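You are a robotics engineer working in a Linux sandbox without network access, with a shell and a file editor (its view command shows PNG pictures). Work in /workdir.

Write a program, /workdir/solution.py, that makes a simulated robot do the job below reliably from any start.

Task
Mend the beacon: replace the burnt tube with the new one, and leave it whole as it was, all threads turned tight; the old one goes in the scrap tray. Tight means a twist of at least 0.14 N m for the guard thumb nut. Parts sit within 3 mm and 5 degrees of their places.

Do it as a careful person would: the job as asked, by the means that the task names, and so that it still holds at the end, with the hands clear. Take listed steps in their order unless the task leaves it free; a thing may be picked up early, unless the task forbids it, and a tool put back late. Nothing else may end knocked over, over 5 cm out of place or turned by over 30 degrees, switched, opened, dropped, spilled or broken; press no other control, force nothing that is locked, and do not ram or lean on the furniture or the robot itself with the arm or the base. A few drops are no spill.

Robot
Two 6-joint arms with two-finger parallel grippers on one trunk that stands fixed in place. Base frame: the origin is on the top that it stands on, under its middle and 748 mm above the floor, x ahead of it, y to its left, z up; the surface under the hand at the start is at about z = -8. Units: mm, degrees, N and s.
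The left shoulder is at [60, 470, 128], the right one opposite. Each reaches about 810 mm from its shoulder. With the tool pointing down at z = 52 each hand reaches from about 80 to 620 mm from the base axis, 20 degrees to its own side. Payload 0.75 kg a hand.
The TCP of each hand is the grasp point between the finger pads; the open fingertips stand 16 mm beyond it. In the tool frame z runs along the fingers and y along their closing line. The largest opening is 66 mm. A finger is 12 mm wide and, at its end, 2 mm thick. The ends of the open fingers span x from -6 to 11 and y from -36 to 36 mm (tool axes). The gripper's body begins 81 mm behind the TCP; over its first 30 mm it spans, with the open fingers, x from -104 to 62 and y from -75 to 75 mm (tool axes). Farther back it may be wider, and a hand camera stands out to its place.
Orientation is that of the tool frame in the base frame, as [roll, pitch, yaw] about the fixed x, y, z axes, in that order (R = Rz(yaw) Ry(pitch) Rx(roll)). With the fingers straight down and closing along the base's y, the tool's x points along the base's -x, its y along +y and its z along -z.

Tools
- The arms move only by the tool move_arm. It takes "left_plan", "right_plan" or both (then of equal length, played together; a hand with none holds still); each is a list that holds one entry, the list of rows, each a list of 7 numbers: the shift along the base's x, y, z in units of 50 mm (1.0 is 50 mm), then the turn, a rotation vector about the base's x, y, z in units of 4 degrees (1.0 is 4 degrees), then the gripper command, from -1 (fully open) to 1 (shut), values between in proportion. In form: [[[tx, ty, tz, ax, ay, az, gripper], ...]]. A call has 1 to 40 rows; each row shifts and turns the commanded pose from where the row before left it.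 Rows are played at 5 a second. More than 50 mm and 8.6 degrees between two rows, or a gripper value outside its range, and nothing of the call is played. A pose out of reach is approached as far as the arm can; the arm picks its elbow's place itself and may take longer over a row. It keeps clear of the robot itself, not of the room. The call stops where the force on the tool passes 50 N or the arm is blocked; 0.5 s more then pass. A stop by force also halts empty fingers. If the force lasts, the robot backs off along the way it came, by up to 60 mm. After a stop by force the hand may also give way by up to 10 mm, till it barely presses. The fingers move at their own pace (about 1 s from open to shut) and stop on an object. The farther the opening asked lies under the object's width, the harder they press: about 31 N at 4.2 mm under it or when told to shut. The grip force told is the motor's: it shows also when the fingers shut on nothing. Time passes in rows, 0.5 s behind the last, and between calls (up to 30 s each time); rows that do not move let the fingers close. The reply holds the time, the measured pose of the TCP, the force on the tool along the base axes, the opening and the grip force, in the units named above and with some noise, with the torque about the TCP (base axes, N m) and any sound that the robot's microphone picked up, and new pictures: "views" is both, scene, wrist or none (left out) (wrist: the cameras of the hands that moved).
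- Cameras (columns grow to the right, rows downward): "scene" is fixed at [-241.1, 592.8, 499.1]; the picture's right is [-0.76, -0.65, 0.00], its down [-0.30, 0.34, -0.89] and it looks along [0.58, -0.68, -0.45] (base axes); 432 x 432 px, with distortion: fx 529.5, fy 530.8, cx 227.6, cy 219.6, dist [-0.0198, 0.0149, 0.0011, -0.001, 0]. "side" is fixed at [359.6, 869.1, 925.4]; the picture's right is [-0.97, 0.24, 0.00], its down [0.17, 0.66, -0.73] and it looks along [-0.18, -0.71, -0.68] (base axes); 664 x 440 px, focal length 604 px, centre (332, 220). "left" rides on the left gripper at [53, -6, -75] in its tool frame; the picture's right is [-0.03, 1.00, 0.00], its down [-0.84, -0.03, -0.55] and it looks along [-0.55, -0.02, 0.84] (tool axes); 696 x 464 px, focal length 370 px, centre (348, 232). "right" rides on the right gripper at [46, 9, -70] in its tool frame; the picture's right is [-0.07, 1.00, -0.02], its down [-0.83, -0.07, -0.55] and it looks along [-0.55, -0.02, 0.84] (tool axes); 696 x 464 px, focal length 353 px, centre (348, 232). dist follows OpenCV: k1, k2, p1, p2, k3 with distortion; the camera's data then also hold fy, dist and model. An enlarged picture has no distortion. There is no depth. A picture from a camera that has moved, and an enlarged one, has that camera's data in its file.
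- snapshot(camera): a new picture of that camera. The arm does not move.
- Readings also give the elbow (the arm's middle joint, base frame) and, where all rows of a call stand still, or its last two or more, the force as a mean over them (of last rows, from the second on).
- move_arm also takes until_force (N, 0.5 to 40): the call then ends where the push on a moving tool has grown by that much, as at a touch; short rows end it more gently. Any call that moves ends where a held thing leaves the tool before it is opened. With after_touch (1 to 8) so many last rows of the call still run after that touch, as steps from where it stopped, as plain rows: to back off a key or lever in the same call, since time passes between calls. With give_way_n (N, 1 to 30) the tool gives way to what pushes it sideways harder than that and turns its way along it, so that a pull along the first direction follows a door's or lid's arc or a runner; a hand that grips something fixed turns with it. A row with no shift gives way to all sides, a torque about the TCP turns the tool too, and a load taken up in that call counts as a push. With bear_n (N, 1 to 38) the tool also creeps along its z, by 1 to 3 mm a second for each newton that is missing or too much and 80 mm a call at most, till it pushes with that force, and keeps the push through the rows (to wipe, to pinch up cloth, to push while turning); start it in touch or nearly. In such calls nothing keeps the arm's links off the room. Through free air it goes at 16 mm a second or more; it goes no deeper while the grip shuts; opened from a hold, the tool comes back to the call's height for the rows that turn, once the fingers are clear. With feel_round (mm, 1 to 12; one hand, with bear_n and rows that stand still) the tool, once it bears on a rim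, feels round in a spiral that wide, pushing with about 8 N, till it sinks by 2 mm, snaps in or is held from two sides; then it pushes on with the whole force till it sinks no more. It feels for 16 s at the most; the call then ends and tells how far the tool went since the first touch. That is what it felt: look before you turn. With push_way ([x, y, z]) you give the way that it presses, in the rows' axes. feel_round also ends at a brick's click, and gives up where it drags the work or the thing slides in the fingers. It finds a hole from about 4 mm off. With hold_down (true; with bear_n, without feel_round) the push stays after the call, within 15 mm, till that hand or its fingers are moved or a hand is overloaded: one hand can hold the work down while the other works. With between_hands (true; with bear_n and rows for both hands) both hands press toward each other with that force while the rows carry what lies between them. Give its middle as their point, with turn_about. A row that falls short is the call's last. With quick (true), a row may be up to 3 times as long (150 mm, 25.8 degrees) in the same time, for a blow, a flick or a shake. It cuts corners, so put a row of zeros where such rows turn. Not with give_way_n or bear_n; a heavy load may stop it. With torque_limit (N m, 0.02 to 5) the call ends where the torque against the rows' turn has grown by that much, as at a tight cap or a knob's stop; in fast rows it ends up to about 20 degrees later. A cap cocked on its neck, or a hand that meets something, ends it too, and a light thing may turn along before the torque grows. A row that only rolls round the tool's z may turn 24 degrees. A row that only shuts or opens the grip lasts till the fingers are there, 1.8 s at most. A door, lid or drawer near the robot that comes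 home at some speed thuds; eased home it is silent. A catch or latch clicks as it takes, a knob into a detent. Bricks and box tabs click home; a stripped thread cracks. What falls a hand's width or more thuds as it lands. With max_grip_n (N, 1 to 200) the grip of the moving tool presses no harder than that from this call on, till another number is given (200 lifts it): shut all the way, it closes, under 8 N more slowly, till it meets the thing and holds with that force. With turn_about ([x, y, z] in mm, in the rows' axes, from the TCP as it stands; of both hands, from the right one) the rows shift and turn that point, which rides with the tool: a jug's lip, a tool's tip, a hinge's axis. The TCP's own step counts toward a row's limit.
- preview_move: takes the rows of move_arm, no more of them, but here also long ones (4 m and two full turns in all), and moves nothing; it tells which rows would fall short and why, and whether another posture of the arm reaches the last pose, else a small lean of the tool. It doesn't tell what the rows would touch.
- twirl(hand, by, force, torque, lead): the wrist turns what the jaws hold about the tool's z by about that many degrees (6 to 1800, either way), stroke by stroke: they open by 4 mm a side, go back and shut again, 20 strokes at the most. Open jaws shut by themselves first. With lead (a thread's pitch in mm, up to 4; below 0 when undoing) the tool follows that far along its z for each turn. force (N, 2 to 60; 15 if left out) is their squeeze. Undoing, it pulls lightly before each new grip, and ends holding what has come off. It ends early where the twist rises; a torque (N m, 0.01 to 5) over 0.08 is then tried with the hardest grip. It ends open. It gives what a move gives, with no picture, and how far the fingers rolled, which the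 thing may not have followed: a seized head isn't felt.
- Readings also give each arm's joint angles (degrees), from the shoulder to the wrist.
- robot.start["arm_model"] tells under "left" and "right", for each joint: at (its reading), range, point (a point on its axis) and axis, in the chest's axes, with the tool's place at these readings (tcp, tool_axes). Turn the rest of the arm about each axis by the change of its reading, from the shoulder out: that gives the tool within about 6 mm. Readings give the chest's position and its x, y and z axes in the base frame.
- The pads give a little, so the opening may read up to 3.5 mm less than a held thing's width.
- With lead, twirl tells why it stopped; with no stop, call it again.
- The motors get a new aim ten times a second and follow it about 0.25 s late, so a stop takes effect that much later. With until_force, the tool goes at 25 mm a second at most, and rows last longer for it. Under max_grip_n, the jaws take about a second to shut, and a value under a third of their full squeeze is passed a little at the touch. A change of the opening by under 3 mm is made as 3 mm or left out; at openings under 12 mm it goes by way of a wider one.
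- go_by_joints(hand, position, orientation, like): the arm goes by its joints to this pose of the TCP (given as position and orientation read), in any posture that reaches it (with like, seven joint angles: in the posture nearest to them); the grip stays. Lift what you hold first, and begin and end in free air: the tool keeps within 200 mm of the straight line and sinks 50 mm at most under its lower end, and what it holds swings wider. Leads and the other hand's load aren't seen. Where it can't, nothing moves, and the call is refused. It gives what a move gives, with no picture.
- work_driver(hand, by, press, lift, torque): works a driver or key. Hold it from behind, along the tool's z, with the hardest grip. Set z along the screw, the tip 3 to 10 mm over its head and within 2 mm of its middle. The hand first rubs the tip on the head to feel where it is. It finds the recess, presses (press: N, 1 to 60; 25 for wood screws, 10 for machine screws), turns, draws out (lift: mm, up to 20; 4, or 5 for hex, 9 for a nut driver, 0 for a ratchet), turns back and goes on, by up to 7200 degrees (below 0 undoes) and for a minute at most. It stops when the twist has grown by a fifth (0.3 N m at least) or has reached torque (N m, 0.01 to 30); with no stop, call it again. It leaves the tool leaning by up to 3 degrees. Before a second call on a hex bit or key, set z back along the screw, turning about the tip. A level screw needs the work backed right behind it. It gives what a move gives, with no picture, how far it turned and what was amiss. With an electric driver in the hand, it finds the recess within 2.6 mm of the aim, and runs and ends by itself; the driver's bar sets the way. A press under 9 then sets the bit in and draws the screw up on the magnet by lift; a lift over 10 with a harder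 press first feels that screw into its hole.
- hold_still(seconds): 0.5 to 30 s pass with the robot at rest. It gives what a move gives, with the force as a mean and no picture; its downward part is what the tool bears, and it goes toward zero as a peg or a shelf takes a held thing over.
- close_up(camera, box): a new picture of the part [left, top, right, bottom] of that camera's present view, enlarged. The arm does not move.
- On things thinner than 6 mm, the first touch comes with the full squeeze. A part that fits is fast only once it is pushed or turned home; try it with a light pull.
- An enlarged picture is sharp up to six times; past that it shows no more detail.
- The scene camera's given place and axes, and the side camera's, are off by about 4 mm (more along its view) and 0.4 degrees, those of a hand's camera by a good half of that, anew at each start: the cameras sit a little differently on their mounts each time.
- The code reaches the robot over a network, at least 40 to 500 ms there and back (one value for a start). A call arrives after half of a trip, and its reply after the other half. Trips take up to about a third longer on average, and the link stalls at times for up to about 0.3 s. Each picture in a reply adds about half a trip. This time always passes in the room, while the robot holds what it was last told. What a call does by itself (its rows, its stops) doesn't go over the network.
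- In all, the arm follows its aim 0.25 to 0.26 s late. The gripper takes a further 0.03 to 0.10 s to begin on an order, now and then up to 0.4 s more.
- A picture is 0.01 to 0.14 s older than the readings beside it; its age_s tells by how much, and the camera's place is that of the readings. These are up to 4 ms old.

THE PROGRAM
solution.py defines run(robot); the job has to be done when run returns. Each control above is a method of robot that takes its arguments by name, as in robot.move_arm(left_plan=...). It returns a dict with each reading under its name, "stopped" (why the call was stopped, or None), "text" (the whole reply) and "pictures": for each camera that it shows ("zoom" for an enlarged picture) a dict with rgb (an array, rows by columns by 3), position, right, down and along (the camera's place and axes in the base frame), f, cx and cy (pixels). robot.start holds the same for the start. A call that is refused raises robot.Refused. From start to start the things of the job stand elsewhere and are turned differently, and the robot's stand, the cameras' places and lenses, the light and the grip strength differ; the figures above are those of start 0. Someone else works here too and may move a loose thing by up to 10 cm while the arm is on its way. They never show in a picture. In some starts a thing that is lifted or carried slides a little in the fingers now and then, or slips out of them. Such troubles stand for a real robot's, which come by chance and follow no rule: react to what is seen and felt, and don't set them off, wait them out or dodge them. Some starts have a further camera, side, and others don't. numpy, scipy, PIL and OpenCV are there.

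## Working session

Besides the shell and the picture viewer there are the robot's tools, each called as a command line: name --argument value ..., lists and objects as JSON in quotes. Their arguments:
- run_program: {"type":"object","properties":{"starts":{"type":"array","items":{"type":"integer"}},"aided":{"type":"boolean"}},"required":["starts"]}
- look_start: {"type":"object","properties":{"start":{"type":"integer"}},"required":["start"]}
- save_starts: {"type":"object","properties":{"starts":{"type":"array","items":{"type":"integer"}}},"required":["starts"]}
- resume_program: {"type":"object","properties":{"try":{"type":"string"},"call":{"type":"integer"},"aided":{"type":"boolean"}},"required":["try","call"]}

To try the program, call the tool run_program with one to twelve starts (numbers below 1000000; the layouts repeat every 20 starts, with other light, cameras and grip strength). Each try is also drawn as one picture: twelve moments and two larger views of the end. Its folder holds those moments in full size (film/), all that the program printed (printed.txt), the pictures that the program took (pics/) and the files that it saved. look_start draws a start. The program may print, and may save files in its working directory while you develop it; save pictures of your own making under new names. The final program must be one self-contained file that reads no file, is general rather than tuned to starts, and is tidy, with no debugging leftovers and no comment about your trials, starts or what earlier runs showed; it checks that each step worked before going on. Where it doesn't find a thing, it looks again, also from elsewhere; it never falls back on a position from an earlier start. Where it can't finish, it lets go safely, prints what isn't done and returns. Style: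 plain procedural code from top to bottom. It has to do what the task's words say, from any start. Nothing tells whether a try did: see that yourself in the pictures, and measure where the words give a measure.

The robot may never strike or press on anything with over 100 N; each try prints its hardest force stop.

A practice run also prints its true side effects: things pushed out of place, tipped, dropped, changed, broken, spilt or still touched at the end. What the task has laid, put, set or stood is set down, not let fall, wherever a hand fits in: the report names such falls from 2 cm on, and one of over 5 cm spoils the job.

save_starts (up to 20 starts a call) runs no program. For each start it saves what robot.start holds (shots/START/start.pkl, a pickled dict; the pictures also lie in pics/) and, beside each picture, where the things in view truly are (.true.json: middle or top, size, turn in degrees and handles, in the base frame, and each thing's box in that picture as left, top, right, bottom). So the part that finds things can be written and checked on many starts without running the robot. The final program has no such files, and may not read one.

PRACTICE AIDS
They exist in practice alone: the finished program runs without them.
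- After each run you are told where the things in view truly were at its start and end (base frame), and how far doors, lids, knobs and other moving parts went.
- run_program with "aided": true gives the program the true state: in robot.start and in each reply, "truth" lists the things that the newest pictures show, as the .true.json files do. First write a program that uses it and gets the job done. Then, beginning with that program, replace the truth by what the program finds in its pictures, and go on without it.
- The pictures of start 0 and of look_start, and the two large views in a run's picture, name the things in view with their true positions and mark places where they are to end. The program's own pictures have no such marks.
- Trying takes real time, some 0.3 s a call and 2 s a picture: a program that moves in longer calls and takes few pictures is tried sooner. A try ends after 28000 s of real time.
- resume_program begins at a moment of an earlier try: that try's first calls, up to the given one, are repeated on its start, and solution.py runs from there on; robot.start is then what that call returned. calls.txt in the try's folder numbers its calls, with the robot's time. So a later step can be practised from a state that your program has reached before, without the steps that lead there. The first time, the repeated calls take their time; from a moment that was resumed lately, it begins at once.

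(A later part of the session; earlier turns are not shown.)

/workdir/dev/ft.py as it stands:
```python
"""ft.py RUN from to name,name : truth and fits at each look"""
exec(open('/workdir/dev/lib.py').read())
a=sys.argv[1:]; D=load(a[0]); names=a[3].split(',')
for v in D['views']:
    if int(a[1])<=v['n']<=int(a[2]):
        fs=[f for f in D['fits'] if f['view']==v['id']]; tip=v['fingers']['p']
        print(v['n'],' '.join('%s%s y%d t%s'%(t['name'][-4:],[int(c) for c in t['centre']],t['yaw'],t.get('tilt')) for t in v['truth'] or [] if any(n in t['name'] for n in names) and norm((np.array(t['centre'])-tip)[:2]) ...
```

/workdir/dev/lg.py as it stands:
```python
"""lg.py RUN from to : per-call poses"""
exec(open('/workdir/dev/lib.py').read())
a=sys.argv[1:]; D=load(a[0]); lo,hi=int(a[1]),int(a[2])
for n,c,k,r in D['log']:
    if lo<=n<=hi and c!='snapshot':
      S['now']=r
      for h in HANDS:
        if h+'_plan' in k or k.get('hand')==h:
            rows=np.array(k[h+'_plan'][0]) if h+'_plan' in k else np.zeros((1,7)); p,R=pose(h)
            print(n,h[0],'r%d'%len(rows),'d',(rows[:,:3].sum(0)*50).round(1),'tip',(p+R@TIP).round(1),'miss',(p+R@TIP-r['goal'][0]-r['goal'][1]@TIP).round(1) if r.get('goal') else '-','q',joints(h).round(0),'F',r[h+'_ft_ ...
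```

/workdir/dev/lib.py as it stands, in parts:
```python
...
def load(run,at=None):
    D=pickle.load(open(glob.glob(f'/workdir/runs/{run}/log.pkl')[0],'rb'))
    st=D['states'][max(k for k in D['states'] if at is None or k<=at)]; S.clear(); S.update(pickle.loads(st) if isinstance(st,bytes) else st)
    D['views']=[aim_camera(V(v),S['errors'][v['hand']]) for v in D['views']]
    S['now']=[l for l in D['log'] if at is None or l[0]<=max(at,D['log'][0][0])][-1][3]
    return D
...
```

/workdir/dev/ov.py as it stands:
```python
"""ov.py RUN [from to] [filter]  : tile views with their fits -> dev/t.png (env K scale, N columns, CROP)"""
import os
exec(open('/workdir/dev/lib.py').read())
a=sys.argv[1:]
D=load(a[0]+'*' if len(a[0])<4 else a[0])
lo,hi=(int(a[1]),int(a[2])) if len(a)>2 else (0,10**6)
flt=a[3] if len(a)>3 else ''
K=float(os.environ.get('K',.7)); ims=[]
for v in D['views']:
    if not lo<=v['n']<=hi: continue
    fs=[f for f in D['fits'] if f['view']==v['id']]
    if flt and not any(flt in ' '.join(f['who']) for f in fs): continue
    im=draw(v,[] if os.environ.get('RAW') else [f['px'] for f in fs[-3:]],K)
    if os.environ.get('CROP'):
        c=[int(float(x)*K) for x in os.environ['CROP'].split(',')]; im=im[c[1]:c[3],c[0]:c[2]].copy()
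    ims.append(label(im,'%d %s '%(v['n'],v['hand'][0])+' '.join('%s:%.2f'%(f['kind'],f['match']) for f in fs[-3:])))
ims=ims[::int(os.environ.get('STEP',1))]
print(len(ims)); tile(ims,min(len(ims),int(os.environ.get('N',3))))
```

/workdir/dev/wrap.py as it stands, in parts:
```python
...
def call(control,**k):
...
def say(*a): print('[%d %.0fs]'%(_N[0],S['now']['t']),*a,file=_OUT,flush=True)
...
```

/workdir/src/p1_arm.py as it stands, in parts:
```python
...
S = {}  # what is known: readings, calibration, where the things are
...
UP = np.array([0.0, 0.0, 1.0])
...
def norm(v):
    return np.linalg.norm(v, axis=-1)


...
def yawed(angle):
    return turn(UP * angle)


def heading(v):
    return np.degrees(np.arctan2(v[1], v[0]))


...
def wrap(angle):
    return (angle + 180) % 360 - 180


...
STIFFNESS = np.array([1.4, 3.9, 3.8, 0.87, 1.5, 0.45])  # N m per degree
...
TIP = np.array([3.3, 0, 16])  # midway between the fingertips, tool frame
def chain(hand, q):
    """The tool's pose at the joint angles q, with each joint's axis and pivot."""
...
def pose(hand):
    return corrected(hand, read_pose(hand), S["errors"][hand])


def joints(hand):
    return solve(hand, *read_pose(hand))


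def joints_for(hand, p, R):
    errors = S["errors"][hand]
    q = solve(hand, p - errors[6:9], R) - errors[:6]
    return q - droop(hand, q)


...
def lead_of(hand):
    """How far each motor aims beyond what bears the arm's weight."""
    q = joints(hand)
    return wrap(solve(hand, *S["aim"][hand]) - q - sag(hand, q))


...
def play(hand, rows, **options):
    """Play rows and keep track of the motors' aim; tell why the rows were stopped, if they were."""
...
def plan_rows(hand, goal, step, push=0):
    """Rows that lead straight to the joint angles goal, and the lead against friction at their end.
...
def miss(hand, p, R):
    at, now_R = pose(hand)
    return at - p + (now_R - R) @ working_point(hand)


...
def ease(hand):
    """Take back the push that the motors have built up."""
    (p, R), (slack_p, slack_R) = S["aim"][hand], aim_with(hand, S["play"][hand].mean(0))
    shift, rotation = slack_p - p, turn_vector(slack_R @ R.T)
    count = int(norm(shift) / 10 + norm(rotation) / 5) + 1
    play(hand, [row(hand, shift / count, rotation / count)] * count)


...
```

```bash
cd /workdir && python dev/lg.py 036_start24 686 720 | cut -c1-170;  K=0.55 N=4 python dev/ov.py 036_start24 684 790; python dev/ft.py 036_start24 1170 1362 nut,base | cut -c1-200
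```

```text
687 l r2 d [ -5.7 -11.  -18.1] tip [105.  -70.  107.6] miss [2.2 1.  3.7] q [-85.  53.  35.   1.  92.   2.] F [-1.1, 11.4, -2.4] T -0.06 w 65.5 0.0  
689 l r10 d [-15.7 -10.3  -3.4] tip [ 86.4 -84.5 103.2] miss [-0.2 -0.2 -0.7] q [-87.  57.  29.   1.  95. -69.] F [1.0, 5.2, -0.9] T -0.05 w 65.5 0.0  
691 l r10 d [ 9.9 -9.5 -1.1] tip [ 90.5 -98.3 101.8] miss [-3.2  5.8 -2.1] q [ -87.   63.   18.    1.  100. -139.] F [-0.7, 12.6, -1.3] T -0.07 w 65.5 0.1  
693 l r28 d [79.5 39.1  0.7] tip [174.4 -58.6  92.2] miss [ -1.1  -1.9 -11.7] q [-78.  52.  40.  -0.  89.  80.] F [2.3, -11.7, 0.9] T 0.07 w 65.5 0.1  
695 l r10 d [-62.2 -35.1   2.7] tip [116.7 -94.6 105.2] miss [-0.4  7.6  1.3] q [-85.  61.  20.   1.  99. 143.] F [-1.5, 12.6, -2.0] T 0.04 w 65.5 0.0  
697 l r2 d [0. 0. 0.] tip [117.5 -94.9 104.9] miss - q [-85.  62.  20.   1.  99. 143.] F [-0.5, 12.9, -1.8] T 0.04 w 37.7 0.1  
698 l r5 d [ -3.5  44.8 100.6] tip [113.  -54.6 192. ] miss [ -4.5  40.4 -28.3] q [-85.  53.  20.   1. 109. 143.] F [0.6, -0.5, -3.2] T 0.06 w 37.7 0.0  
699 l r8 d [-13.9   0.9   8. ] tip [101.4 -50.6 204.7] miss [ -2.5  37.3 -15.5] q [-86.  50.  21.   1. 108.  93.] F [0.4, -7.3, 1.5] T -0.04 w 37.7 0.0  
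700 l r6 d [   7.   -39.3 -138.9] tip [105.1 -88.   80.5] miss [ 1.1 -0.1  7.3] q [-86.  57.  33.   1.  90.  93.] F [-0.3, -1.1, 3.0] T -0.05 w 37.7 0.1  
702 l r1 d [ -1.4  -0.7 -12. ] tip [102.7 -88.6  66.1] miss [-1.   0.1 -2.4] q [-86.  57.  36.   0.  87.  93.] F [-0.1, -3.2, 1.5] T 0.04 w 37.7 0.1  
703 l r1 d [  2.6   0.  -12.3] tip [104.4 -89.   55.7] miss [ 0.8 -0.3  1.6] q [-86.  57.  38.   1.  85.  93.] F [-0.3, -1.3, 3.2] T -0.02 w 37.7 0.1  
704 l r1 d [ -1.9   0.1 -12. ] tip [104.3 -87.6  43.2] miss [ 0.6  1.1 -0.5] q [-86.  58.  40.   1.  83.  93.] F [0.3, -1.4, 2.1] T -0.02 w 37.7 0.1  
705 l r1 d [ -0.6  -0.9 -12.2] tip [103.7 -87.8  29.7] miss [ 0.   0.9 -1.5] q [-86.  58.  42.   1.  80.  93.] F [-0.2, 0.8, 1.0] T 0.05 w 37.7 0.0  
706 l r1 d [ -0.1   0.3 -13.1] tip [103.  -87.9  19. ] miss [-0.7  0.8 -0. ] q [-86.  58.  43.   0.  78.  93.] F [-0.7, -0.7, 2.8] T -0.13 w 37.7 0.0  
707 l r1 d [-2.3 -0.1 -6.1] tip [104.  -84.2   8.8] miss [ 0.4  4.5 -5.2] q [-86.  60.  42.   1.  80.  92.] F [-0.1, 10.5, 0.8] T -0.08 w 37.7 0.0  
708 l r1 d [-1.4 -2.2 -3. ] tip [104.  -89.8   7.6] miss [ 0.3 -1.1 -1.1] q [-86.  60.  42.   1.  78.  93.] F [0.5, -1.6, 2.2] T 0.08 w 37.7 0.1  
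709 l r2 d [0. 0. 0.] tip [102.  -87.8   4.2] miss - q [-86.  60.  42.   1.  79.  93.] F [0.7, 4.9, -0.3] T 0.0 w 0.8 23.1  
710 l r1 d [0.7 1.7 1.6] tip [102.  -87.7   4.2] miss - q [-86.  60.  42.   1.  79.  93.] F [0.3, 2.8, 0.0] T 0.04 w 0.8 23.4  
711 l r2 d [0. 0. 0.] tip [102.  -86.3   3.9] miss - q [-86.  60.  42.   1.  79.  93.] F [-1.0, 3.1, 0.2] T 0.06 w 36.9 0.1  
712 l r3 d [ 0.1 -0.8 22.3] tip [101.2 -84.6  12.3] miss [-0.8  1.6 -3.5] q [-86.  60.  40.   1.  82.  93.] F [-0.1, 0.1, -3.2] T -0.04 w 36.9 0.0  
713 l r4 d [ 1.6  2.7 69.8] tip [101.1 -84.   83.8] miss [-0.9  2.2  1.7] q [-86.  57.  32.   1.  92.  93.] F [-0.7, 0.9, -3.0] T 0.05 w 36.9 0.1  
714 l r2 d [0. 0. 0.] tip [101.7 -84.4  84. ] miss - q [-86.  57.  32.   1.  92.  93.] F [0.0, 1.6, -4.0] T -0.02 w 65.8 0.1  
715 l r6 d [ -2.4  40.5 113.1] tip [ 98.4 -47.7 202. ] miss [ -3.4  36.8 -18.3] q [-86.  50.  22.   1. 109.  93.] F [-0.8, 1.1, -2.7] T 0.09 w 65.8 0.0  
716 l r13 d [4.7 1.9 7.8] tip [ 98.2 -42.6 219. ] miss [-3.8 20.1 -1.3] q [-86.  50.  18.   1. 111.   2.] F [-1.0, 0.3, 0.0] T -0.08 w 65.8 0.1  
717 l r5 d [   4.3  -22.3 -109.1] tip [103.1 -64.4 114.6] miss [ 1.1 -1.7 -6.8] q [-85.  52.  36.   1.  94.   3.] F [-0.6, -1.8, 2.7] T 0.09 w 65.8 0.0  
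719 l r2 d [ 0.1 -1.  31.4] tip [103.2 -63.3 141.7] miss [ 0.1  1.1 -2.3] q [-85.  54.  28.   1. 100.   3.] F [-1.2, 12.7, -2.6] T -0.01 w 65.8 0.0  
720 l r19 d [222.1 450.8 164.6] tip [325.5 381.1 310.4] miss [-1.2  1.1 -3.6] q [-18.  -0.  73.   1. 108. -16.] F [-4.5, 0.3, -5.4] T 0.11 w 65.8 0.2  
17
1173 base[160, 176, 25] y-29 t0  nut[290, 193, 4] y-165 t0  nut[211, 147, 45] y114 t0 | nut[215.1, 143.4, 35.6] y-29.9 t0.0 m0.85 base[215.3, 143.4, 29.7] y-28.1 t0.0 m0.40
1176 base[160, 176, 25] y-29 t0  nut[211, 147, 45] y114 t0 | nut[215.7, 144.6, 35.6] y-29.9 t0.0 m0.78 base[215.7, 144.6, 29.6] y-41.9 t0.0 m0.00
1180 base[160, 176, 25] y-29 t0  nut[290, 193, 4] y-165 t0  nut[211, 147, 45] y114 t0 | nut[215.7, 144.6, 35.6] y-29.9 t0.0 m0.85 base[215.7, 144.6, 29.6] y-17.9 t0.0 m0.00
1187 base[160, 176, 25] y-29 t0  nut[290, 193, 4] y-165 t0  nut[211, 147, 45] y71 t0 | nut[215.0, 143.7, 35.7] y-29.9 t0.0 m0.86 base[215.0, 143.6, 29.6] y-32.9 t0.0 m0.05
1195 base[160, 176, 25] y-29 t0  nut[290, 193, 4] y-165 t0  nut[212, 148, 45] y63 t0 | nut[215.7, 144.4, 35.9] y-29.9 t0.0 m0.76 base[215.9, 144.5, 29.7] y-27.7 t0.0 m0.38
1202 base[161, 176, 25] y-29 t0  nut[290, 193, 4] y-165 t0  nut[212, 148, 45] y33 t0 | nut[216.0, 143.9, 35.5] y-29.9 t0.0 m0.82 base[216.0, 143.9, 29.6] y-41.9 t0.0 m0.00
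1216  nut[290, 193, 4] y-165 t0 | nut[294.7, 190.5, -4.4] y-27.4 t0.0 m0.72
1226 base[161, 176, 25] y-30 t0  nut[87, 224, 145] y173 t0 | base[163.9, 172.7, 29.0] y-29.8 t0.0 m0.73
1229 base[161, 176, 25] y-30 t0  nut[110, 208, 85] y173 t1 | nut[113.2, 204.3, 76.8] y-29.4 t0.2 m0.78 nut[114.3, 203.6, 75.5] y-29.4 t1.5 m0.85 base[164.2, 172.8, 29.5] y-29.7 t0.0 m0.62 base[164.2, 
1245 base[160, 176, 25] y-30 t0  nut[109, 206, 51] y173 t0 | nut[114.0, 202.5, 41.5] y-29.4 t0.2 m0.84
1252 base[160, 176, 25] y-30 t0  nut[109, 206, 51] y173 t0 | base[163.6, 173.7, 29.1] y-30.2 t0.0 m0.62 base[163.6, 173.7, 29.1] y-30.2 t0.0 m0.62 nut[112.5, 204.7, 35.9] y-30.2 t0.2 m0.35 nut[113.7, 
1255 base[160, 176, 25] y-30 t0  nut[109, 206, 51] y173 t0 | base[163.5, 174.0, 29.0] y-30.1 t0.0 m0.64 base[163.5, 174.0, 29.0] y-30.1 t0.0 m0.64 nut[112.5, 203.2, 35.7] y-30.1 t0.2 m0.40 nut[113.6, 
1259 base[160, 176, 25] y-30 t0  nut[109, 206, 51] y173 t0 | nut[113.7, 202.7, 41.5] y-30.1 t0.0 m0.69 base[113.2, 203.2, 29.6] y-30.3 t0.0 m0.91
1265 base[160, 177, 25] y-30 t0  nut[110, 206, 51] y173 t0 | nut[113.8, 203.1, 41.9] y-30.3 t0.0 m0.76 base[113.6, 203.6, 29.4] y-30.5 t0.0 m0.83
1268 base[160, 177, 25] y-30 t0  nut[110, 206, 51] y173 t0 | nut[114.1, 203.7, 42.0] y-30.5 t0.0 m0.79 base[113.6, 203.8, 29.4] y-30.5 t0.0 m0.82
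1273 base[160, 177, 25] y-30 t0  nut[109, 206, 50] y107 t0 | nut[113.6, 203.7, 40.8] y-30.5 t0.0 m0.79 base[113.3, 203.7, 29.3] y-30.4 t0.0 m0.81
1277 base[160, 176, 25] y-30 t0  nut[109, 205, 49] y-25 t0 | nut[112.9, 202.9, 39.7] y-30.4 t0.0 m0.79 base[112.6, 202.9, 29.3] y-30.1 t0.0 m0.81
1283 base[159, 175, 25] y-29 t0  nut[108, 204, 47] y-161 t0 | nut[112.5, 201.4, 38.0] y-30.1 t0.0 m0.78 base[112.0, 201.4, 29.2] y-29.4 t0.0 m0.82
1288 base[159, 175, 25] y-29 t0  nut[107, 204, 46] y141 t0 | nut[111.7, 201.3, 37.2] y-29.4 t0.0 m0.76 base[111.3, 201.3, 29.4] y-29.3 t0.0 m0.81
1293 base[159, 176, 25] y-29 t0  nut[108, 204, 45] y23 t0 | nut[112.1, 201.9, 36.1] y-29.3 t0.0 m0.80 base[112.0, 201.7, 29.2] y-29.6 t0.0 m0.81
1299 base[159, 176, 25] y-30 t0  nut[108, 206, 45] y21 t0 | nut[112.0, 202.2, 35.8] y-29.6 t0.0 m0.77 base[112.1, 203.0, 29.0] y-30.4 t0.0 m0.81
1303 base[159, 176, 25] y-30 t0  nut[108, 206, 45] y21 t0 | nut[112.5, 203.5, 35.8] y-30.4 t0.0 m0.76 base[112.1, 203.4, 29.2] y-30.4 t0.0 m0.80
1305 base[159, 176, 25] y-30 t0  nut[108, 206, 45] y21 t0 | nut[112.4, 203.5, 35.8] y-30.4 t0.0 m0.76 base[112.1, 203.4, 29.2] y-30.4 t0.0 m0.80
1312 base[159, 176, 25] y-30 t0  nut[108, 206, 45] y-12 t0 | nut[112.0, 201.9, 35.7] y-30.4 t0.0 m0.73 base[112.0, 202.7, 28.9] y-30.3 t0.0 m0.83
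1320 base[159, 176, 25] y-30 t0  nut[108, 205, 45] y-26 t0 | nut[111.7, 201.8, 35.9] y-30.3 t0.0 m0.74 base[111.9, 202.6, 29.0] y-30.2 t0.0 m0.81
1330 base[158, 174, 25] y-29 t0  nut[107, 203, 45] y-37 t0 | nut[110.7, 198.9, 35.6] y-30.2 t0.0 m0.76 base[110.8, 199.8, 28.8] y-29.1 t0.0 m0.81
1334 base[158, 174, 25] y-29 t0  nut[107, 203, 45] y-37 t0 | nut[111.2, 200.1, 35.6] y-29.1 t0.0 m0.75 base[110.7, 200.0, 29.1] y-29.1 t0.0 m0.80
1341 base[158, 174, 25] y-29 t0  nut[107, 203, 45] y-37 t0 | nut[111.1, 200.3, 35.8] y-29.1 t0.0 m0.78 base[110.7, 200.2, 29.3] y-29.3 t0.0 m0.79
1343 base[158, 174, 25] y-29 t0  nut[107, 203, 45] y-37 t0 | nut[111.3, 200.1, 35.8] y-29.3 t0.0 m0.83 base[110.8, 200.1, 29.3] y-29.3 t0.0 m0.79
1350 base[158, 174, 25] y-29 t0  nut[107, 203, 45] y-37 t0 | nut[111.1, 199.8, 35.6] y-29.3 t0.0 m0.73 base[110.6, 200.0, 29.4] y-29.3 t0.0 m0.82
```

View /workdir/dev/t.png

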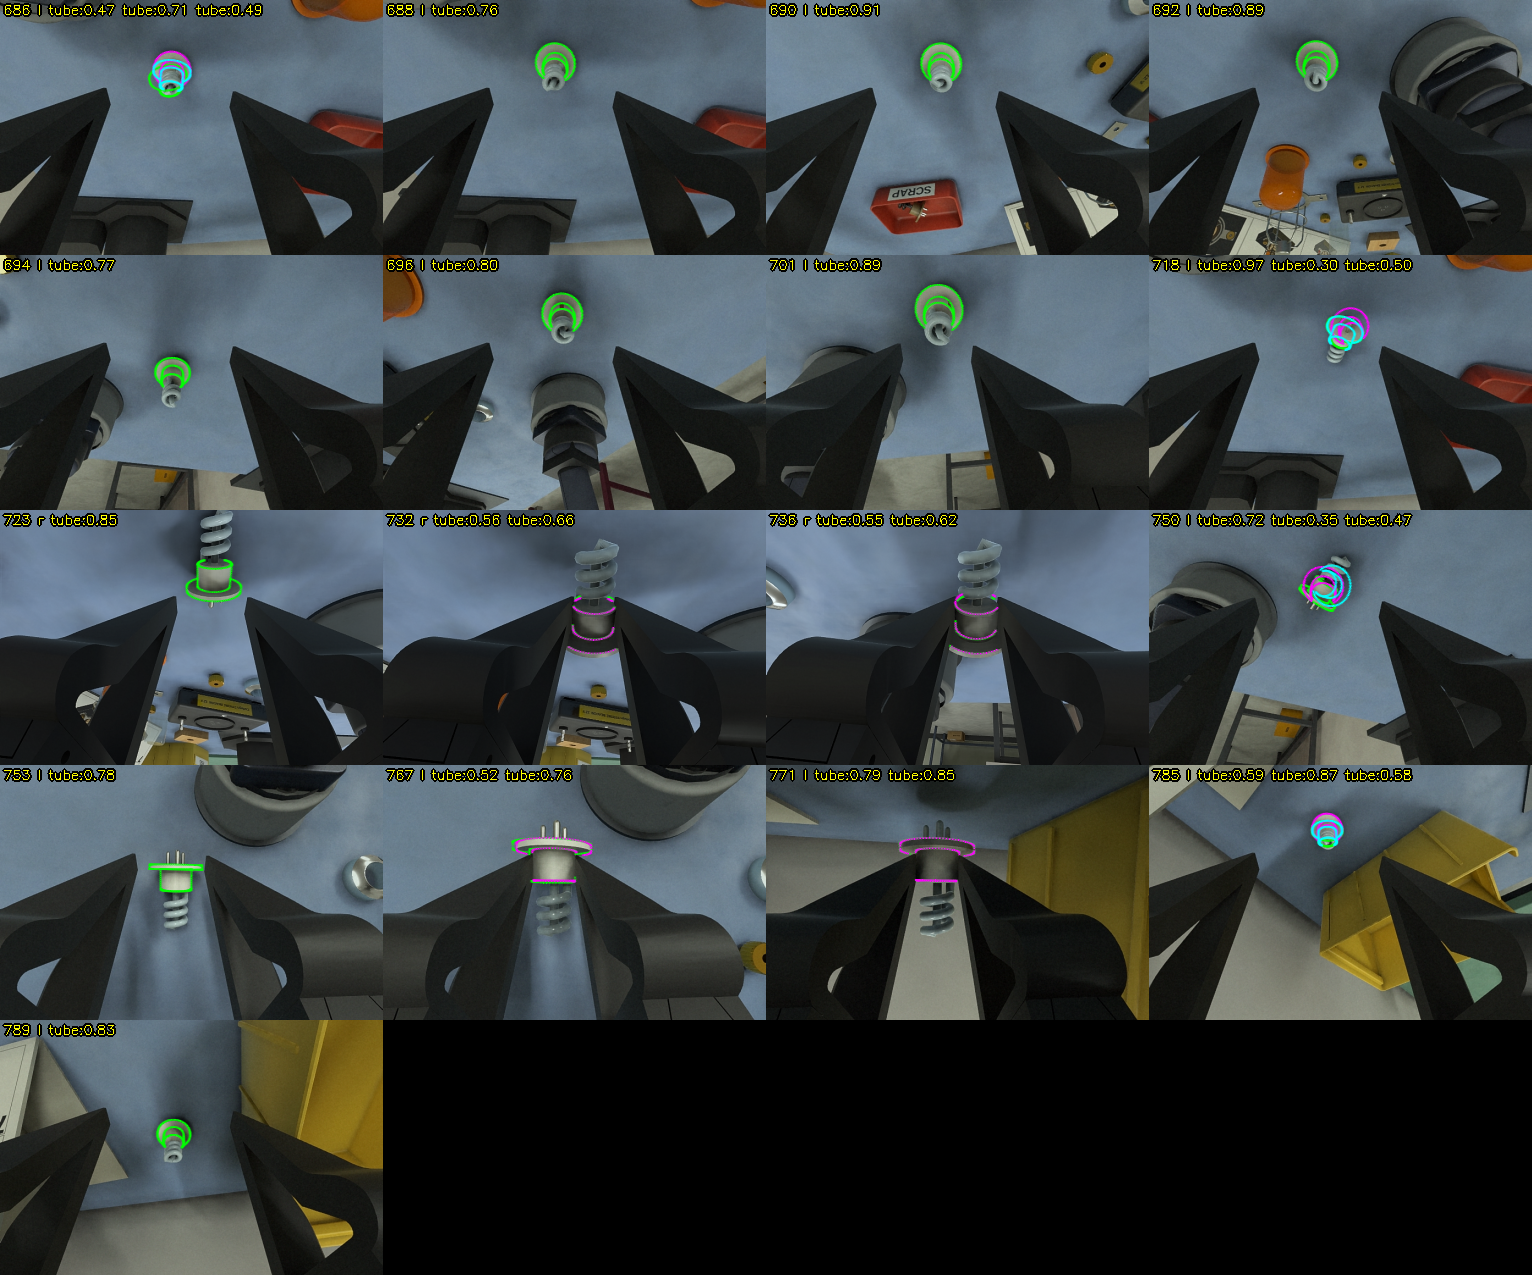

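```bash
cd /workdir && cat > dev/nt.py <<'E'
"""nt.py RUNPREFIX: nut angle (relative to base) at start and round each wrench"""
exec(open('/workdir/dev/lib.py').read())
import re
for r in sorted(glob.glob('/workdir/runs/%s_*'%sys.argv[1])):
    txt=open(r+'/say.txt').read(); D=load(r.split('/')[-1])
    W=[(int(n),h,int(w),rest,res) for n,h,w,rest,res in re.findall(r'\[(\d+) \d+s\]   wrench\((\w+) (-?1)(.*?)\) -> (\w+)',txt)]
    def ang(v,near):
        b=[t for t in v['truth'] if t['name']=='beacon base']; n=[t for t in v['truth'] if 'nut' in t['name'] and norm(np.array(t['centre'][:2])-near[:2])<25]
        return (round(wrap(n[0]['yaw']-b[0]['yaw'])),n[0]['centre'][2]-b[0]['centre'][2]) if b and n else None
    out=[];last=None
    for n,h,w,rest,res in W:
        near=D['states'][n]['nut']['p']; stud=D['states'][n]['stud']
        be=[a for v in D['views'] if v['n']<n for a in [ang(v,near)] if a][-1:]
        af=[a for v in D['views'] if v['n']>n for a in [ang(v,near)] if a][:1]
        l=[l for l in D['log'] if l[0]<=n and l[2].get('torque_limit')][-1]
        row=re.findall(r'row (\d+)',l[3]['stopped'] or 'row 99')[0]
        if (stud,w)!=last: out.append('| %+d%s %s'%(stud,'on' if w>0 else 'off',be[0] if be else ''))
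        last=(stud,w)
        if w>0: out.append('%s:r%s T%.2f d%s'%(rest.strip(),row,l[3][h+'_ft_torque'][2],wrap(af[0][0]-be[0][0]) if af and be else '?'))
    print(r.split('start')[1],' '.join(out))
E
python dev/nt.py 036; cat dev/nutT.py | head -30
```

```text
20 | +60off (59, 21.0) | -60off (0, 20.0) | +60on (59, 21.0) 0.24:r6 T0.07 d? 0.17:r5 T-0.38 d? | -60on (0, 20.0) 0.24:r10 T-0.13 d? 0.17:r99 T0.30 d? 0.24:r99 T0.29 d? 0.24:r16 T-0.28 d? 0.17:r16 T-0.10 d?
21 | +60off (0, 19.0) | -60off (0, 19.0) | +60on (57, 19.0) 0.24:r7 T-0.26 d-13 0.17:r3 T-0.30 d-2 | -60on (106, 19.0) 0.24:r3 T-0.34 d4 0.17:r3 T-0.23 d?
22 | +60off (-120, 21.0) | -60off (132, 21.0) | +60on (-87, 20.0) 0.24:r6 T-0.11 d-11 0.17:r3 T-0.10 d0 | -60on (99, 20.0) 0.24:r8 T-0.02 d1 0.17:r3 T-0.29 d?
23 | +60off (66, 22.0) | -60off (172, 22.0) | +60on (71, 21.0) 0.24:r16 T-0.14 d-21 0.17:r3 T-0.26 d0 | -60on (79, 21.0) 0.24:r5 T-0.27 d-2 0.17:r5 T-0.30 d?
24 | +60off (123, 21.0) | -60off (-144, 21.0) | +60on (143, 20.0) 0.24:r99 T0.25 d-43 0.24:r99 T0.28 d-8 0.17:r13 T-0.01 d-30 0.17:r12 T-0.18 d0 | -60on (51, 20.0) 0.24:r99 T0.19 d-33 0.24:r99 T0.26 d-14 0.17:r99 T0.15 d-12 0.24:r5 T0.00 d0 0.17:r7 T-0.12 d?
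25 | +60off (137, 22.0) | -60off (-108, 22.0) | +60on (-44, 21.0) 0.24:r6 T-0.14 d-12 0.17:r6 T-0.27 d0 | -60on (-168, 21.0) 0.24:r99 T0.12 d-16 0.24:r4 T-0.15 d0 0.17:r4 T-0.27 d?
27 | +60off (139, 20.0) | -60off (0, 20.0) | +60on (-143, 20.0) 0.24:r5 T-0.19 d-3 0.17:r5 T-0.21 d0 | -60on (2, 20.0) 0.24:r99 T0.19 d-13 0.24:r6 T-0.16 d0 0.17:r6 T-0.14 d?
30 | +60off (-46, 23.0) | -60off (0, 22.0)
34 | +60off (0, 21.0) | -60off (-136, 23.0) | +60on (-37, 21.0) 0.24:r3 T-0.37 d-3 0.17:r3 T-0.24 d-3 | -60on (4, 21.0) 0.24:r5 T-0.12 d-10 0.17:r3 T-0.30 d?
35 | +60off (172, 21.0) | -60off (-43, 22.0) | +60on (-35, 21.0) 0.24:r99 T0.22 d-18 0.24:r3 T-0.22 d1 0.17:r3 T-0.26 d0 | -60on (-169, 21.0) 0.24:r99 T0.20 d-10 0.24:r3 T-0.18 d-3 0.17:r3 T-0.33 d?
36 | +60off (146, 22.0) | -60off (12, 21.0) | +60on (-121, 20.0) 0.24:r99 T0.28 d-12 0.24:r3 T-0.10 d0 0.17:r3 T-0.05 d0 | -60on (-162, 20.0) 0.24:r15 T-0.02 d-6 0.17:r14 T-0.24 d?
38 | +60off (0, 20.0) | -60off (0, 20.0) | +60on (154, 20.0) 0.24:r14 T-0.11 d-5 0.17:r14 T-0.20 d-30 | -60on (-133, 20.0) 0.24:r99 T0.20 d-23 0.24:r99 T0.29 d-20 0.17:r4 T-0.05 d-8 0.17:r9 T-0.21 d?
def nutT(x,h='left'):
    r=call('snapshot',camera=h); p=seated('nut',x)['p']
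    t=min((t for t in r['truth'] if 'nut' in t['name']),key=lambda t:norm(np.array(t['centre'])-p)); b=_TRUTH['beacon base']
    return t['centre'],t['yaw'],t.get('tilt'),b['centre'],b['yaw']
```

```bash
cd /workdir && cat > dev/a3.py <<'E'
exec(open('/workdir/dev/lib.py').read())
for run,lo,hi in (('036_start23',456,469),('036_start24',539,556)):
    D=load(run)
    for l in D['log']:
        if lo<=l[0]<=hi:
            S['now']=l[3]; p,R=pose('left'); print(l[0],(p+R@TIP).round(1),l[3]['left_ft_force'],'| q right',joints('right').round(2),l[3]['right_ft_force'])
            if l[3]['stopped']: print(l[3]['stopped'])
E
python dev/a3.py; cat dev/build.py
```

```text
456 [248.4  14.1  37.6] [-2.9, 3.0, 30.1] | q right [61.43 31.88 98.87 58.27 20.81 99.45] [-1.5, -4.7, 2.0]
457 [248.4  14.   37.6] [-3.3, 2.5, 29.9] | q right [61.46 31.84 98.89 58.21 20.77 99.46] [-0.6, 2.7, -8.5]
458 [248.4  14.   37.6] [-4.1, 1.7, 29.9] | q right [61.4  31.87 98.91 58.68 20.87 98.95] [1.1, 6.1, -14.3]
459 [248.4  14.   37.6] [-2.6, 1.7, 30.7] | q right [61.39 31.86 98.85 58.24 20.96 99.46] [1.2, 7.2, -17.3]
460 [248.4  14.   37.6] [-3.9, 2.3, 30.9] | q right [61.32 31.86 98.95 59.1  20.98 98.5 ] [0.4, 1.5, -13.1]
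461 [248.4  14.   37.6] [-3.3, 1.9, 30.1] | q right [61.36 31.85 98.98 59.08 20.89 98.61] [0.0, 5.4, -17.0]
462 [248.4  14.   37.6] [-3.1, 2.3, 30.0] | q right [61.38 31.83 98.96 58.96 20.83 98.84] [0.2, 2.6, -19.5]
463 [248.4  14.   37.6] [-3.3, 2.0, 29.5] | q right [61.34 31.83 98.95 58.96 20.92 98.95] [-0.7, 2.8, -20.2]
464 [248.4  14.   37.6] [-3.5, 2.8, 29.6] | q right [61.32 31.8  98.79 58.28 21.09 99.7 ] [-1.5, 2.8, -23.1]
465 [248.6  14.3  36.3] [0.2, -0.1, 0.9] | q right [61.19 31.85 98.75 58.85 21.   99.01] [0.3, 1.0, -0.8]
stopped in row 2 (left hand): the force on the tool passed its limit at 50 N (the readings are from after the stop); the commanded pose is now the measured one
466 [248.5  14.3  36.2] [0.5, -1.3, -1.1] | q right [61.19 31.85 98.75 58.85 21.   99.01] [1.3, 0.6, -0.4]
467 [248.5  14.3  36.2] [0.2, -0.2, -0.7] | q right [61.18 31.87 98.74 58.38 21.2  99.35] [0.5, -0.7, -0.3]
468 [248.5  14.2  36.3] [0.6, -1.9, -0.2] | q right [ 58.18  20.65 105.42  51.13  25.74 105.  ] [3.4, 5.7, -2.3]
469 [254.9  -6.3  74.9] [1.0, 0.3, -2.7] | q right [ 58.14  20.69 105.38  51.22  25.87 104.89] [3.8, 5.0, -1.9]
539 [159.4 180.2  38.7] [-0.2, -5.8, 29.5] | q right [  82.97   50.94   62.98  -11.27   23.53 -162.5 ] [-1.9, -8.2, 1.7]
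540 [159.4 180.2  38.7] [-0.6, -3.2, 31.4] | q right [  83.01   50.91   63.05  -11.56   23.43 -162.58] [1.5, 2.4, -10.6]
541 [159.4 180.2  38.7] [-0.6, -7.0, 29.7] | q right [  82.85   50.91   63.01  -10.54   23.43 -162.97] [1.0, 4.4, -7.4]
542 [159.4 180.2  38.7] [-0.8, -6.4, 28.0] | q right [  82.87   50.91   63.    -10.65   23.45 -162.93] [1.2, -2.9, -15.1]
543 [159.4 180.2  38.7] [-1.1, -5.6, 29.5] | q right [  82.88   50.9    62.98  -10.71   23.5  -162.95] [0.6, -1.8, -13.4]
544 [159.4 180.2  38.7] [-1.0, -5.7, 28.3] | q right [  82.93   50.89   63.03  -11.13   23.41 -162.52] [0.7, 1.1, -14.1]
545 [159.4 180.2  38.7] [-0.6, -3.7, 29.4] | q right [  82.91   50.88   63.03  -11.02   23.39 -162.56] [0.2, -0.8, -15.4]
546 [159.4 180.2  38.7] [0.2, -1.5, 31.0] | q right [  82.96   50.89   62.96  -11.3    23.49 -162.5 ] [0.4, 0.6, -19.4]
547 [159.4 180.2  38.7] [-1.7, 0.7, 31.3] | q right [  82.88   50.88   62.92  -10.98   23.3  -162.78] [0.1, -1.0, -19.1]
548 [159.4 180.2  38.7] [-0.2, -2.6, 31.2] | q right [  82.91   50.89   62.87  -11.18   23.37 -162.52] [1.5, -1.2, -24.0]
549 [159.4 180.2  38.7] [0.1, -3.4, 30.7] | q right [  82.82   50.89   62.86  -10.54   23.3  -163.16] [1.1, -1.1, -22.9]
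550 [159.4 180.2  38.7] [-0.8, -0.1, 31.0] | q right [  82.87   50.87   62.9   -10.94   23.23 -162.77] [1.2, -4.4, -27.6]
551 [159.3 180.1  38.8] [-2.1, 0.3, 1.7] | q right [  82.92   50.91   62.81  -11.01   23.39 -162.74] [0.4, -1.1, -1.1]
stopped in row 2 (right hand): the arm was blocked; the commanded pose is now the measured one
552 [159.3 180.   38.8] [-2.0, 1.5, 1.6] | q right [  82.89   50.88   62.86  -10.8    23.34 -163.02] [0.1, -1.9, -0.8]
553 [159.3 180.   38.8] [-1.7, -1.1, 1.6] | q right [  82.95   50.93   62.73  -11.09   23.04 -162.66] [-0.1, 4.6, 0.3]
554 [159.3 180.   38.8] [-1.6, 0.3, 1.7] | q right [  83.66   39.25   75.04  -12.2    23.34 -161.04] [1.2, 7.8, -1.6]
555 [167.  163.7  59.3] [0.0, 0.9, -3.1] | q right [  83.67   39.23   75.07  -12.23   23.33 -161.  ] [2.5, 8.0, -1.0]
556 [171.6 174.9 134.6] [-0.8, -1.0, -4.6] | q right [  83.67   39.23   75.07  -12.23   23.33 -161.  ] [1.2, 7.5, -1.7]
"""build.py [final] | [exp.py] [TRY CALL]"""
import sys,glob,pickle,base64,zlib
a=sys.argv[1:]
src=''.join(open(f).read() for f in sorted(glob.glob('/workdir/src/p*.py')))
if a[:1]!=['final']:
    exp=open(a.pop(0)).read() if a and a[0].endswith('.py') else ''
    st,at='',0
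    if a:
        at=int(a[1]); st=pickle.load(open(f'/workdir/runs/{a[0]}/log.pkl','rb'))['states'][int(a[2]) if a[2:] else at]; st=base64.b64encode(zlib.compress(st if isinstance(st,bytes) else pickle.dumps(st))).decode()
    src+=f'\nRESUME_AT={at}\nRESUME_STATE="{st}"\nTRACE={open("/workdir/dev/trace.txt").read()!r}\n'+exp+open('/workdir/dev/wrap.py').read()
open('/workdir/solution.py','w').write(src.rstrip()+'\n'); compile(src,'solution.py','exec'); print(len(src.split('\n')),'lines')
```

```bash
cd /workdir && cp -r src dev/src_036
cat dev/ed.py; cat > dev/exp.py <<'E'
def press(hand, p, R, force, point=TIP):
    goal = joints_for(hand, p, R)
    at, now_R, axes, pivots = chain(hand, goal)
    push = np.cross(axes, at + now_R @ point - pivots) @ force / 1000 / STIFFNESS
    push[1]=np.clip(push[1],-4,4)
    return play(hand, plan_rows(hand, goal, 6, push)[0] + [row(hand)])
def experiment(robot):
    hold=pose('right'); touch=pose('left'); back=yawed(heading(-hold[1][:,2]))[:,0]; S['heard']=''
    for force in range(4, 70, 3):
        stopped = press("right", *hold, (UP + 0.2 * back) * force)
        print(force,miss('right',*hold).round(1),miss('left',*touch).round(1),lead_of('right').round(1),S['now']['right_ft_force'],S['now']['left_ft_force'],S['heard'],stopped[:70])
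        if miss("right", *hold)[2] - miss("left", *touch)[2] > 16 or stopped: break
E
python dev/build.py dev/exp.py 036_start24 539
```

```text
"""helpers to edit src by function name"""
import re,glob
def _find(name):
    for f in sorted(glob.glob('/workdir/src/p*.py')):
        s=open(f).read(); m=re.search(r'^def %s\(.*?(?=^\S|\Z)'%name,s.replace('\ndef %s('%name,'\ndef %s('%name),flags=re.S|re.M)
        if m: return f,s,m
    raise KeyError(name)
def put(text,after=None):
    """replace each def in text (or insert it after the previous one / `after`)"""
    for block in re.split(r'\n\n\n(?=def )',text.strip('\n')):
        name=re.match(r'def (\w+)',block)[1]
        try:
            f,s,m=_find(name); tail=m[0][len(m[0].rstrip('\n')):]; s=s[:m.start()]+block+tail+s[m.end():]
        except KeyError:
            f,s,m=_find(after); e=m.start()+len(m[0].rstrip('\n')); s=s[:e]+'\n\n\n'+block+s[e:]
        open(f,'w').write(s); after=name
def drop(*names):
    for name in names:
        f,s,m=_find(name); s=s[:m.start()]+s[m.end():]; open(f,'w').write(s.rstrip('\n')+'\n')
def sub(a,b):
    hits=[f for f in glob.glob('/workdir/src/p*.py') if a in open(f).read()]
    assert len(hits)==1 and open(hits[0]).read().count(a)==1,(a,hits)
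    s=open(hits[0]).read(); open(hits[0],'w').write(s.replace(a,b))
2055 lines
```

resume_program --try "036_start24" --call 539 --aided true

```text
start 24: the program ran to its end; ended at 969 s after 21 calls; force stops 1, the hardest at 50 N; side effects: beacon base is still touched; beacon burnt is still touched; picture: runs/037_start24/film.png
truly, at the start (base frame, mm): beacon base middle [151.0, 179.0, 25.0], turned -29.0 degrees; new tube middle [265.0, 234.0, 12.0], turned -110.0 degrees; amber dome middle [151.0, 179.0, 68.0], turned -29.0 degrees; wire guard middle [151.0, 179.0, 81.0], turned -29.0 degrees; guard thumb nut middle [100.0, 207.0, 46.0], turned -173.0 degrees; guard thumb nut middle [202.0, 150.0, 46.0], turned 95.0 degrees; scrap top [354.0, -195.0, 1.0], turned -94.0 degrees; fuse bin middle [355.0, 619.0, 58.0], turned -77.0 degrees; spare tube holder middle [247.0, 396.0, 7.0], turned -123.0 degrees; alarm clock middle [662.0, -427.0, 71.0], turned -59.0 degrees; scrap tray middle [354.0, -195.0, 15.0], turned -94.0 degrees; leaflet middle [463.0, 181.0, 126.0], turned -75.0 degrees
truly, at the end (base frame, mm): beacon base middle [156.0, 181.0, 25.0], turned -27.0 degrees; new tube middle [103.0, -87.0, 27.0], turned 49.0 degrees; reflector ring middle [82.0, 102.0, 4.0], turned -28.0 degrees; clear inner lens middle [293.0, 252.0, 26.0], turned 63.0 degrees; amber dome middle [231.0, 11.0, 34.0], turned -28.0 degrees; wire guard middle [307.0, 102.0, 43.0], turned -27.0 degrees; guard thumb nut middle [290.0, 193.0, 4.0], turned -165.0 degrees; guard thumb nut middle [141.0, 74.0, 4.0], turned -134.0 degrees; burnt tube middle [156.0, 182.0, 53.0], turned -27.0 degrees; scrap top [354.0, -195.0, 1.0], turned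 -94.0 degrees; spare tube holder middle [247.0, 396.0, 7.0], turned -123.0 degrees; leaflet middle [463.0, 181.0, 126.0], turned -75.0 degrees; scrap tray middle [354.0, -195.0, 15.0], turned -94.0 degrees
4 [-0.1  0.   0.1] [0. 0. 0.] [ 0.4 -1.2 -0.7  0.  -0.8 -0.3] [0.8, 3.0, -8.3] [-1.0, -3.8, 31.3]  
7 [-0.   0.   0.2] [0. 0. 0.] [ 0.6 -1.7 -1.  -0.8 -0.9  0.8] [1.5, 5.9, -8.6] [-0.8, -5.3, 28.9]  
10 [0.2 0.  0.1] [0. 0. 0.] [ 0.7 -2.2 -1.2 -1.7 -1.2  1.7] [2.0, -0.7, -10.6] [0.0, -3.2, 29.4]  
13 [ 0.1 -0.   0.3] [0. 0. 0.] [ 0.6 -2.7 -1.5 -1.2 -1.6  1.1] [1.5, -0.3, -14.5] [-1.9, -1.6, 30.2]  
16 [0.2 0.2 0.5] [0. 0. 0.] [ 0.7 -3.2 -1.8 -1.2 -1.7  1. ] [1.2, 3.8, -13.6] [-0.9, -6.4, 29.3]  
19 [0.2 0.2 0.5] [0. 0. 0.] [ 0.7 -3.7 -2.1 -1.5 -1.9  1.3] [1.5, -0.5, -16.6] [0.8, -4.3, 30.0]  
22 [0.3 0.6 0.5] [0. 0. 0.] [ 0.7 -4.3 -2.3 -0.9 -2.1  0.9] [1.9, 3.0, -19.8] [-1.9, -0.4, 31.2]  
25 [0.4 0.9 1. ] [0. 0. 0.] [ 0.8 -4.6 -2.5 -1.5 -2.3  1.3] [1.2, -6.3, -21.2] [-0.8, 0.4, 31.6]  
28 [0.3 1.  1.2] [0. 0. 0.] [ 0.8 -4.6 -2.9 -1.  -2.5  0.8] [1.5, -2.0, -21.5] [-0.6, -2.3, 31.2]  
31 [0.3 1.1 1.5] [0. 0. 0.] [ 0.7 -4.6 -3.2 -0.6 -2.7  0.4] [0.9, -5.7, -22.2] [-0.9, -0.6, 31.9]  
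34 [0.3 1.2 1.7] [0. 0. 0.] [ 0.8 -4.6 -3.4 -1.  -2.9  0.4] [0.3, -11.6, -22.9] [-1.2, -0.8, 32.4]  
37 [0.5 1.8 2.1] [0. 0. 0.] [ 0.9 -4.7 -3.5 -1.2 -3.3  1.1] [-0.5, -16.8, -24.9] [-1.2, -0.2, 32.6]  
40 [0.5 1.9 2.3] [0. 0. 0.] [ 0.9 -4.6 -3.8 -0.8 -3.4  0.5] [-0.7, -14.6, -24.0] [-1.2, 1.4, 31.9]  
43 [0.5 1.9 2.4] [0. 0. 0.] [ 0.8 -4.6 -4.1 -0.5 -3.7 -0.5] [-1.0, -18.6, -25.0] [-1.9, 0.4, 31.0]  
46 [0.6 2.  2.4] [0. 0. 0.] [ 0.9 -4.7 -4.4 -1.1 -3.9  0.4] [-2.1, -27.8, -23.5] [-0.7, -0.9, 30.4]  
49 [0.6 3.7 4.1] [ 0.2  0.5 -0.1] [ 1.  -4.6 -4.6 -1.  -3.5  0.7] [-1.3, -22.0, -23.1] [-2.9, 1.5, 34.1]  
52 [0.7 3.8 4.2] [ 0.2  0.5 -0.1] [ 1.1 -4.6 -5.  -1.3 -3.6  0.6] [-1.9, -28.5, -23.0] [0.0, 2.1, 33.6]  
55 [1.3 5.8 6.5] [ 0.2  0.5 -0.1] [ 1.1 -4.6 -5.3 -0.9 -3.   0.7] [-0.5, -29.2, -23.8] [-0.8, 2.2, 33.2]  
58 [1.3 5.9 6.6] [ 0.2  0.5 -0.1] [ 1.2 -4.6 -5.6 -1.6 -3.2  1.1] [-1.5, -35.1, -24.9] [-1.0, 2.7, 33.2]  
61 [1.6 6.5 7.1] [ 0.2  0.5 -0.1] [ 1.3 -4.6 -5.9 -1.9 -3.2  1.6] [-2.3, -39.7, -21.6] [-0.5, 0.5, 32.1]  
64 [1.3 6.8 7.4] [0.1 0.4 0.1] [ 0.   0.1  0.1 -0.2 -0.2  0.2] [-0.4, -2.3, -0.8] [-1.6, 0.4, 2.7]  stopped in row 3 (right hand): the force on the tool passed its limit
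```

```bash
cd /workdir && for s in 24 22 34 35 23; do echo $s; python - <<E
exec(open('/workdir/dev/lib.py').read())
D=load('036_start$s'); out=[]
for v in D['views']:
    b=[t for t in v['truth'] if t['name']=='beacon base']; n=[t for t in v['truth'] if 'burnt' in t['name']]
    if b and n and norm(np.array(n[0]['centre'])-b[0]['centre'])<50: out.append((v['n'],n[0]['centre'][2]-b[0]['centre'][2],n[0].get('foot_top_z'),n[0].get('tilt')))
print(out)
E
done
```

```text
24
[(434, 25.0, [20.0, 81.0], 0), (444, 25.0, [20.0, 81.0], 0), (447, 25.0, [20.0, 81.0], 0), (481, 25.0, [20.0, 81.0], 0), (498, 25.0, [20.0, 81.0], 0), (509, 25.0, [20.0, 81.0], 0), (513, 25.0, [20.0, 81.0], 0), (516, 25.0, [20.0, 81.0], 0), (531, 25.0, [20.0, 81.0], 0), (534, 25.0, [20.0, 81.0], 0), (562, 27.0, [21.0, 83.0], 2), (565, 27.0, [21.0, 83.0], 2), (581, 27.0, [21.0, 83.0], 2), (584, 27.0, [21.0, 83.0], 2), (612, 28.0, [22.0, 85.0], 2), (615, 28.0, [22.0, 85.0], 2), (629, 28.0, [22.0, 84.0], 1), (631, 28.0, [22.0, 84.0], 1)]
22
[(385, 25.0, [21.0, 80.0], 0), (400, 25.0, [21.0, 80.0], 0), (413, 25.0, [21.0, 80.0], 0), (416, 25.0, [21.0, 80.0], 0), (420, 25.0, [21.0, 80.0], 0), (423, 25.0, [21.0, 80.0], 0), (459, 25.0, [20.0, 81.0], 1), (464, 25.0, [20.0, 81.0], 1), (479, 25.0, [20.0, 80.0], 1), (481, 25.0, [20.0, 80.0], 1), (507, 29.0, [24.0, 84.0], 1), (510, 29.0, [24.0, 84.0], 1), (524, 29.0, [24.0, 84.0], 1), (526, 29.0, [24.0, 84.0], 1)]
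34
[(378, 27.0, [19.0, 83.0], 0), (413, 27.0, [19.0, 83.0], 0), (432, 27.0, [19.0, 83.0], 1), (445, 27.0, [19.0, 83.0], 1), (449, 27.0, [19.0, 83.0], 1), (452, 27.0, [19.0, 83.0], 1), (466, 27.0, [19.0, 83.0], 1), (468, 27.0, [19.0, 83.0], 1), (492, 29.0, [21.0, 86.0], 1), (496, 29.0, [21.0, 86.0], 1), (512, 29.0, [21.0, 85.0], 1), (515, 29.0, [21.0, 85.0], 1)]
35
[(418, 26.0, [20.0, 81.0], 0), (421, 26.0, [20.0, 81.0], 0), (454, 26.0, [20.0, 81.0], 0), (487, 26.0, [20.0, 81.0], 0), (490, 26.0, [20.0, 81.0], 0), (505, 26.0, [20.0, 81.0], 0), (508, 26.0, [20.0, 81.0], 0), (537, 29.0, [22.0, 85.0], 2), (541, 29.0, [22.0, 85.0], 2), (556, 29.0, [22.0, 85.0], 2), (558, 29.0, [22.0, 85.0], 2)]
23
[(346, 26.0, [18.0, 79.0], 0), (359, 26.0, [18.0, 79.0], 0), (362, 26.0, [18.0, 79.0], 0), (379, 26.0, [18.0, 79.0], 0), (390, 26.0, [18.0, 79.0], 0), (394, 26.0, [18.0, 79.0], 0), (430, 26.0, [17.0, 79.0], 0), (433, 26.0, [17.0, 79.0], 0), (448, 26.0, [17.0, 79.0], 0), (451, 26.0, [17.0, 79.0], 0), (475, 27.0, [18.0, 81.0], 1), (478, 27.0, [18.0, 81.0], 1), (492, 27.0, [18.0, 81.0], 1), (494, 27.0, [18.0, 81.0], 1)]
```

```bash
cd /workdir && cat > dev/exp.py <<'E'
def press(hand, p, R, force, step=6):
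    goal = joints_for(hand, p, R)
    at, now_R, axes, pivots = chain(hand, goal)
    push = np.cross(axes, at + now_R @ TIP - pivots) @ force / 1000 / STIFFNESS
    return play(hand, plan_rows(hand, goal, step, push)[0] + [row(hand)])
def tz():
    r=call('snapshot',camera='right'); return [(t['centre'][2],t['tilt'],t['foot_top_z']) for t in r['truth'] if t['name'] in('beacon base','burnt tube')]
def experiment(robot):
    hold=pose('right'); touch=pose('left'); back=yawed(heading(-hold[1][:,2]))[:,0]; S['heard']=''
    for force in (10,16,22,28,28,28,28,28,28,28,28,28):
        stopped = press("right", *hold, (UP + 0.2 * back) * force, 25)
        print(force,miss('right',*hold).round(1),miss('left',*touch).round(1),lead_of('right').round(1),S['now']['right_ft_force'],S['now']['left_ft_force'],S['heard'],stopped[:70],tz())
        if miss("right", *hold)[2] - miss("left", *touch)[2] > 16 or stopped: break
        ease('right'); print('   ',miss('right',*hold).round(1))
E
python dev/build.py dev/exp.py 036_start24 539
```

```text
2057 lines
```

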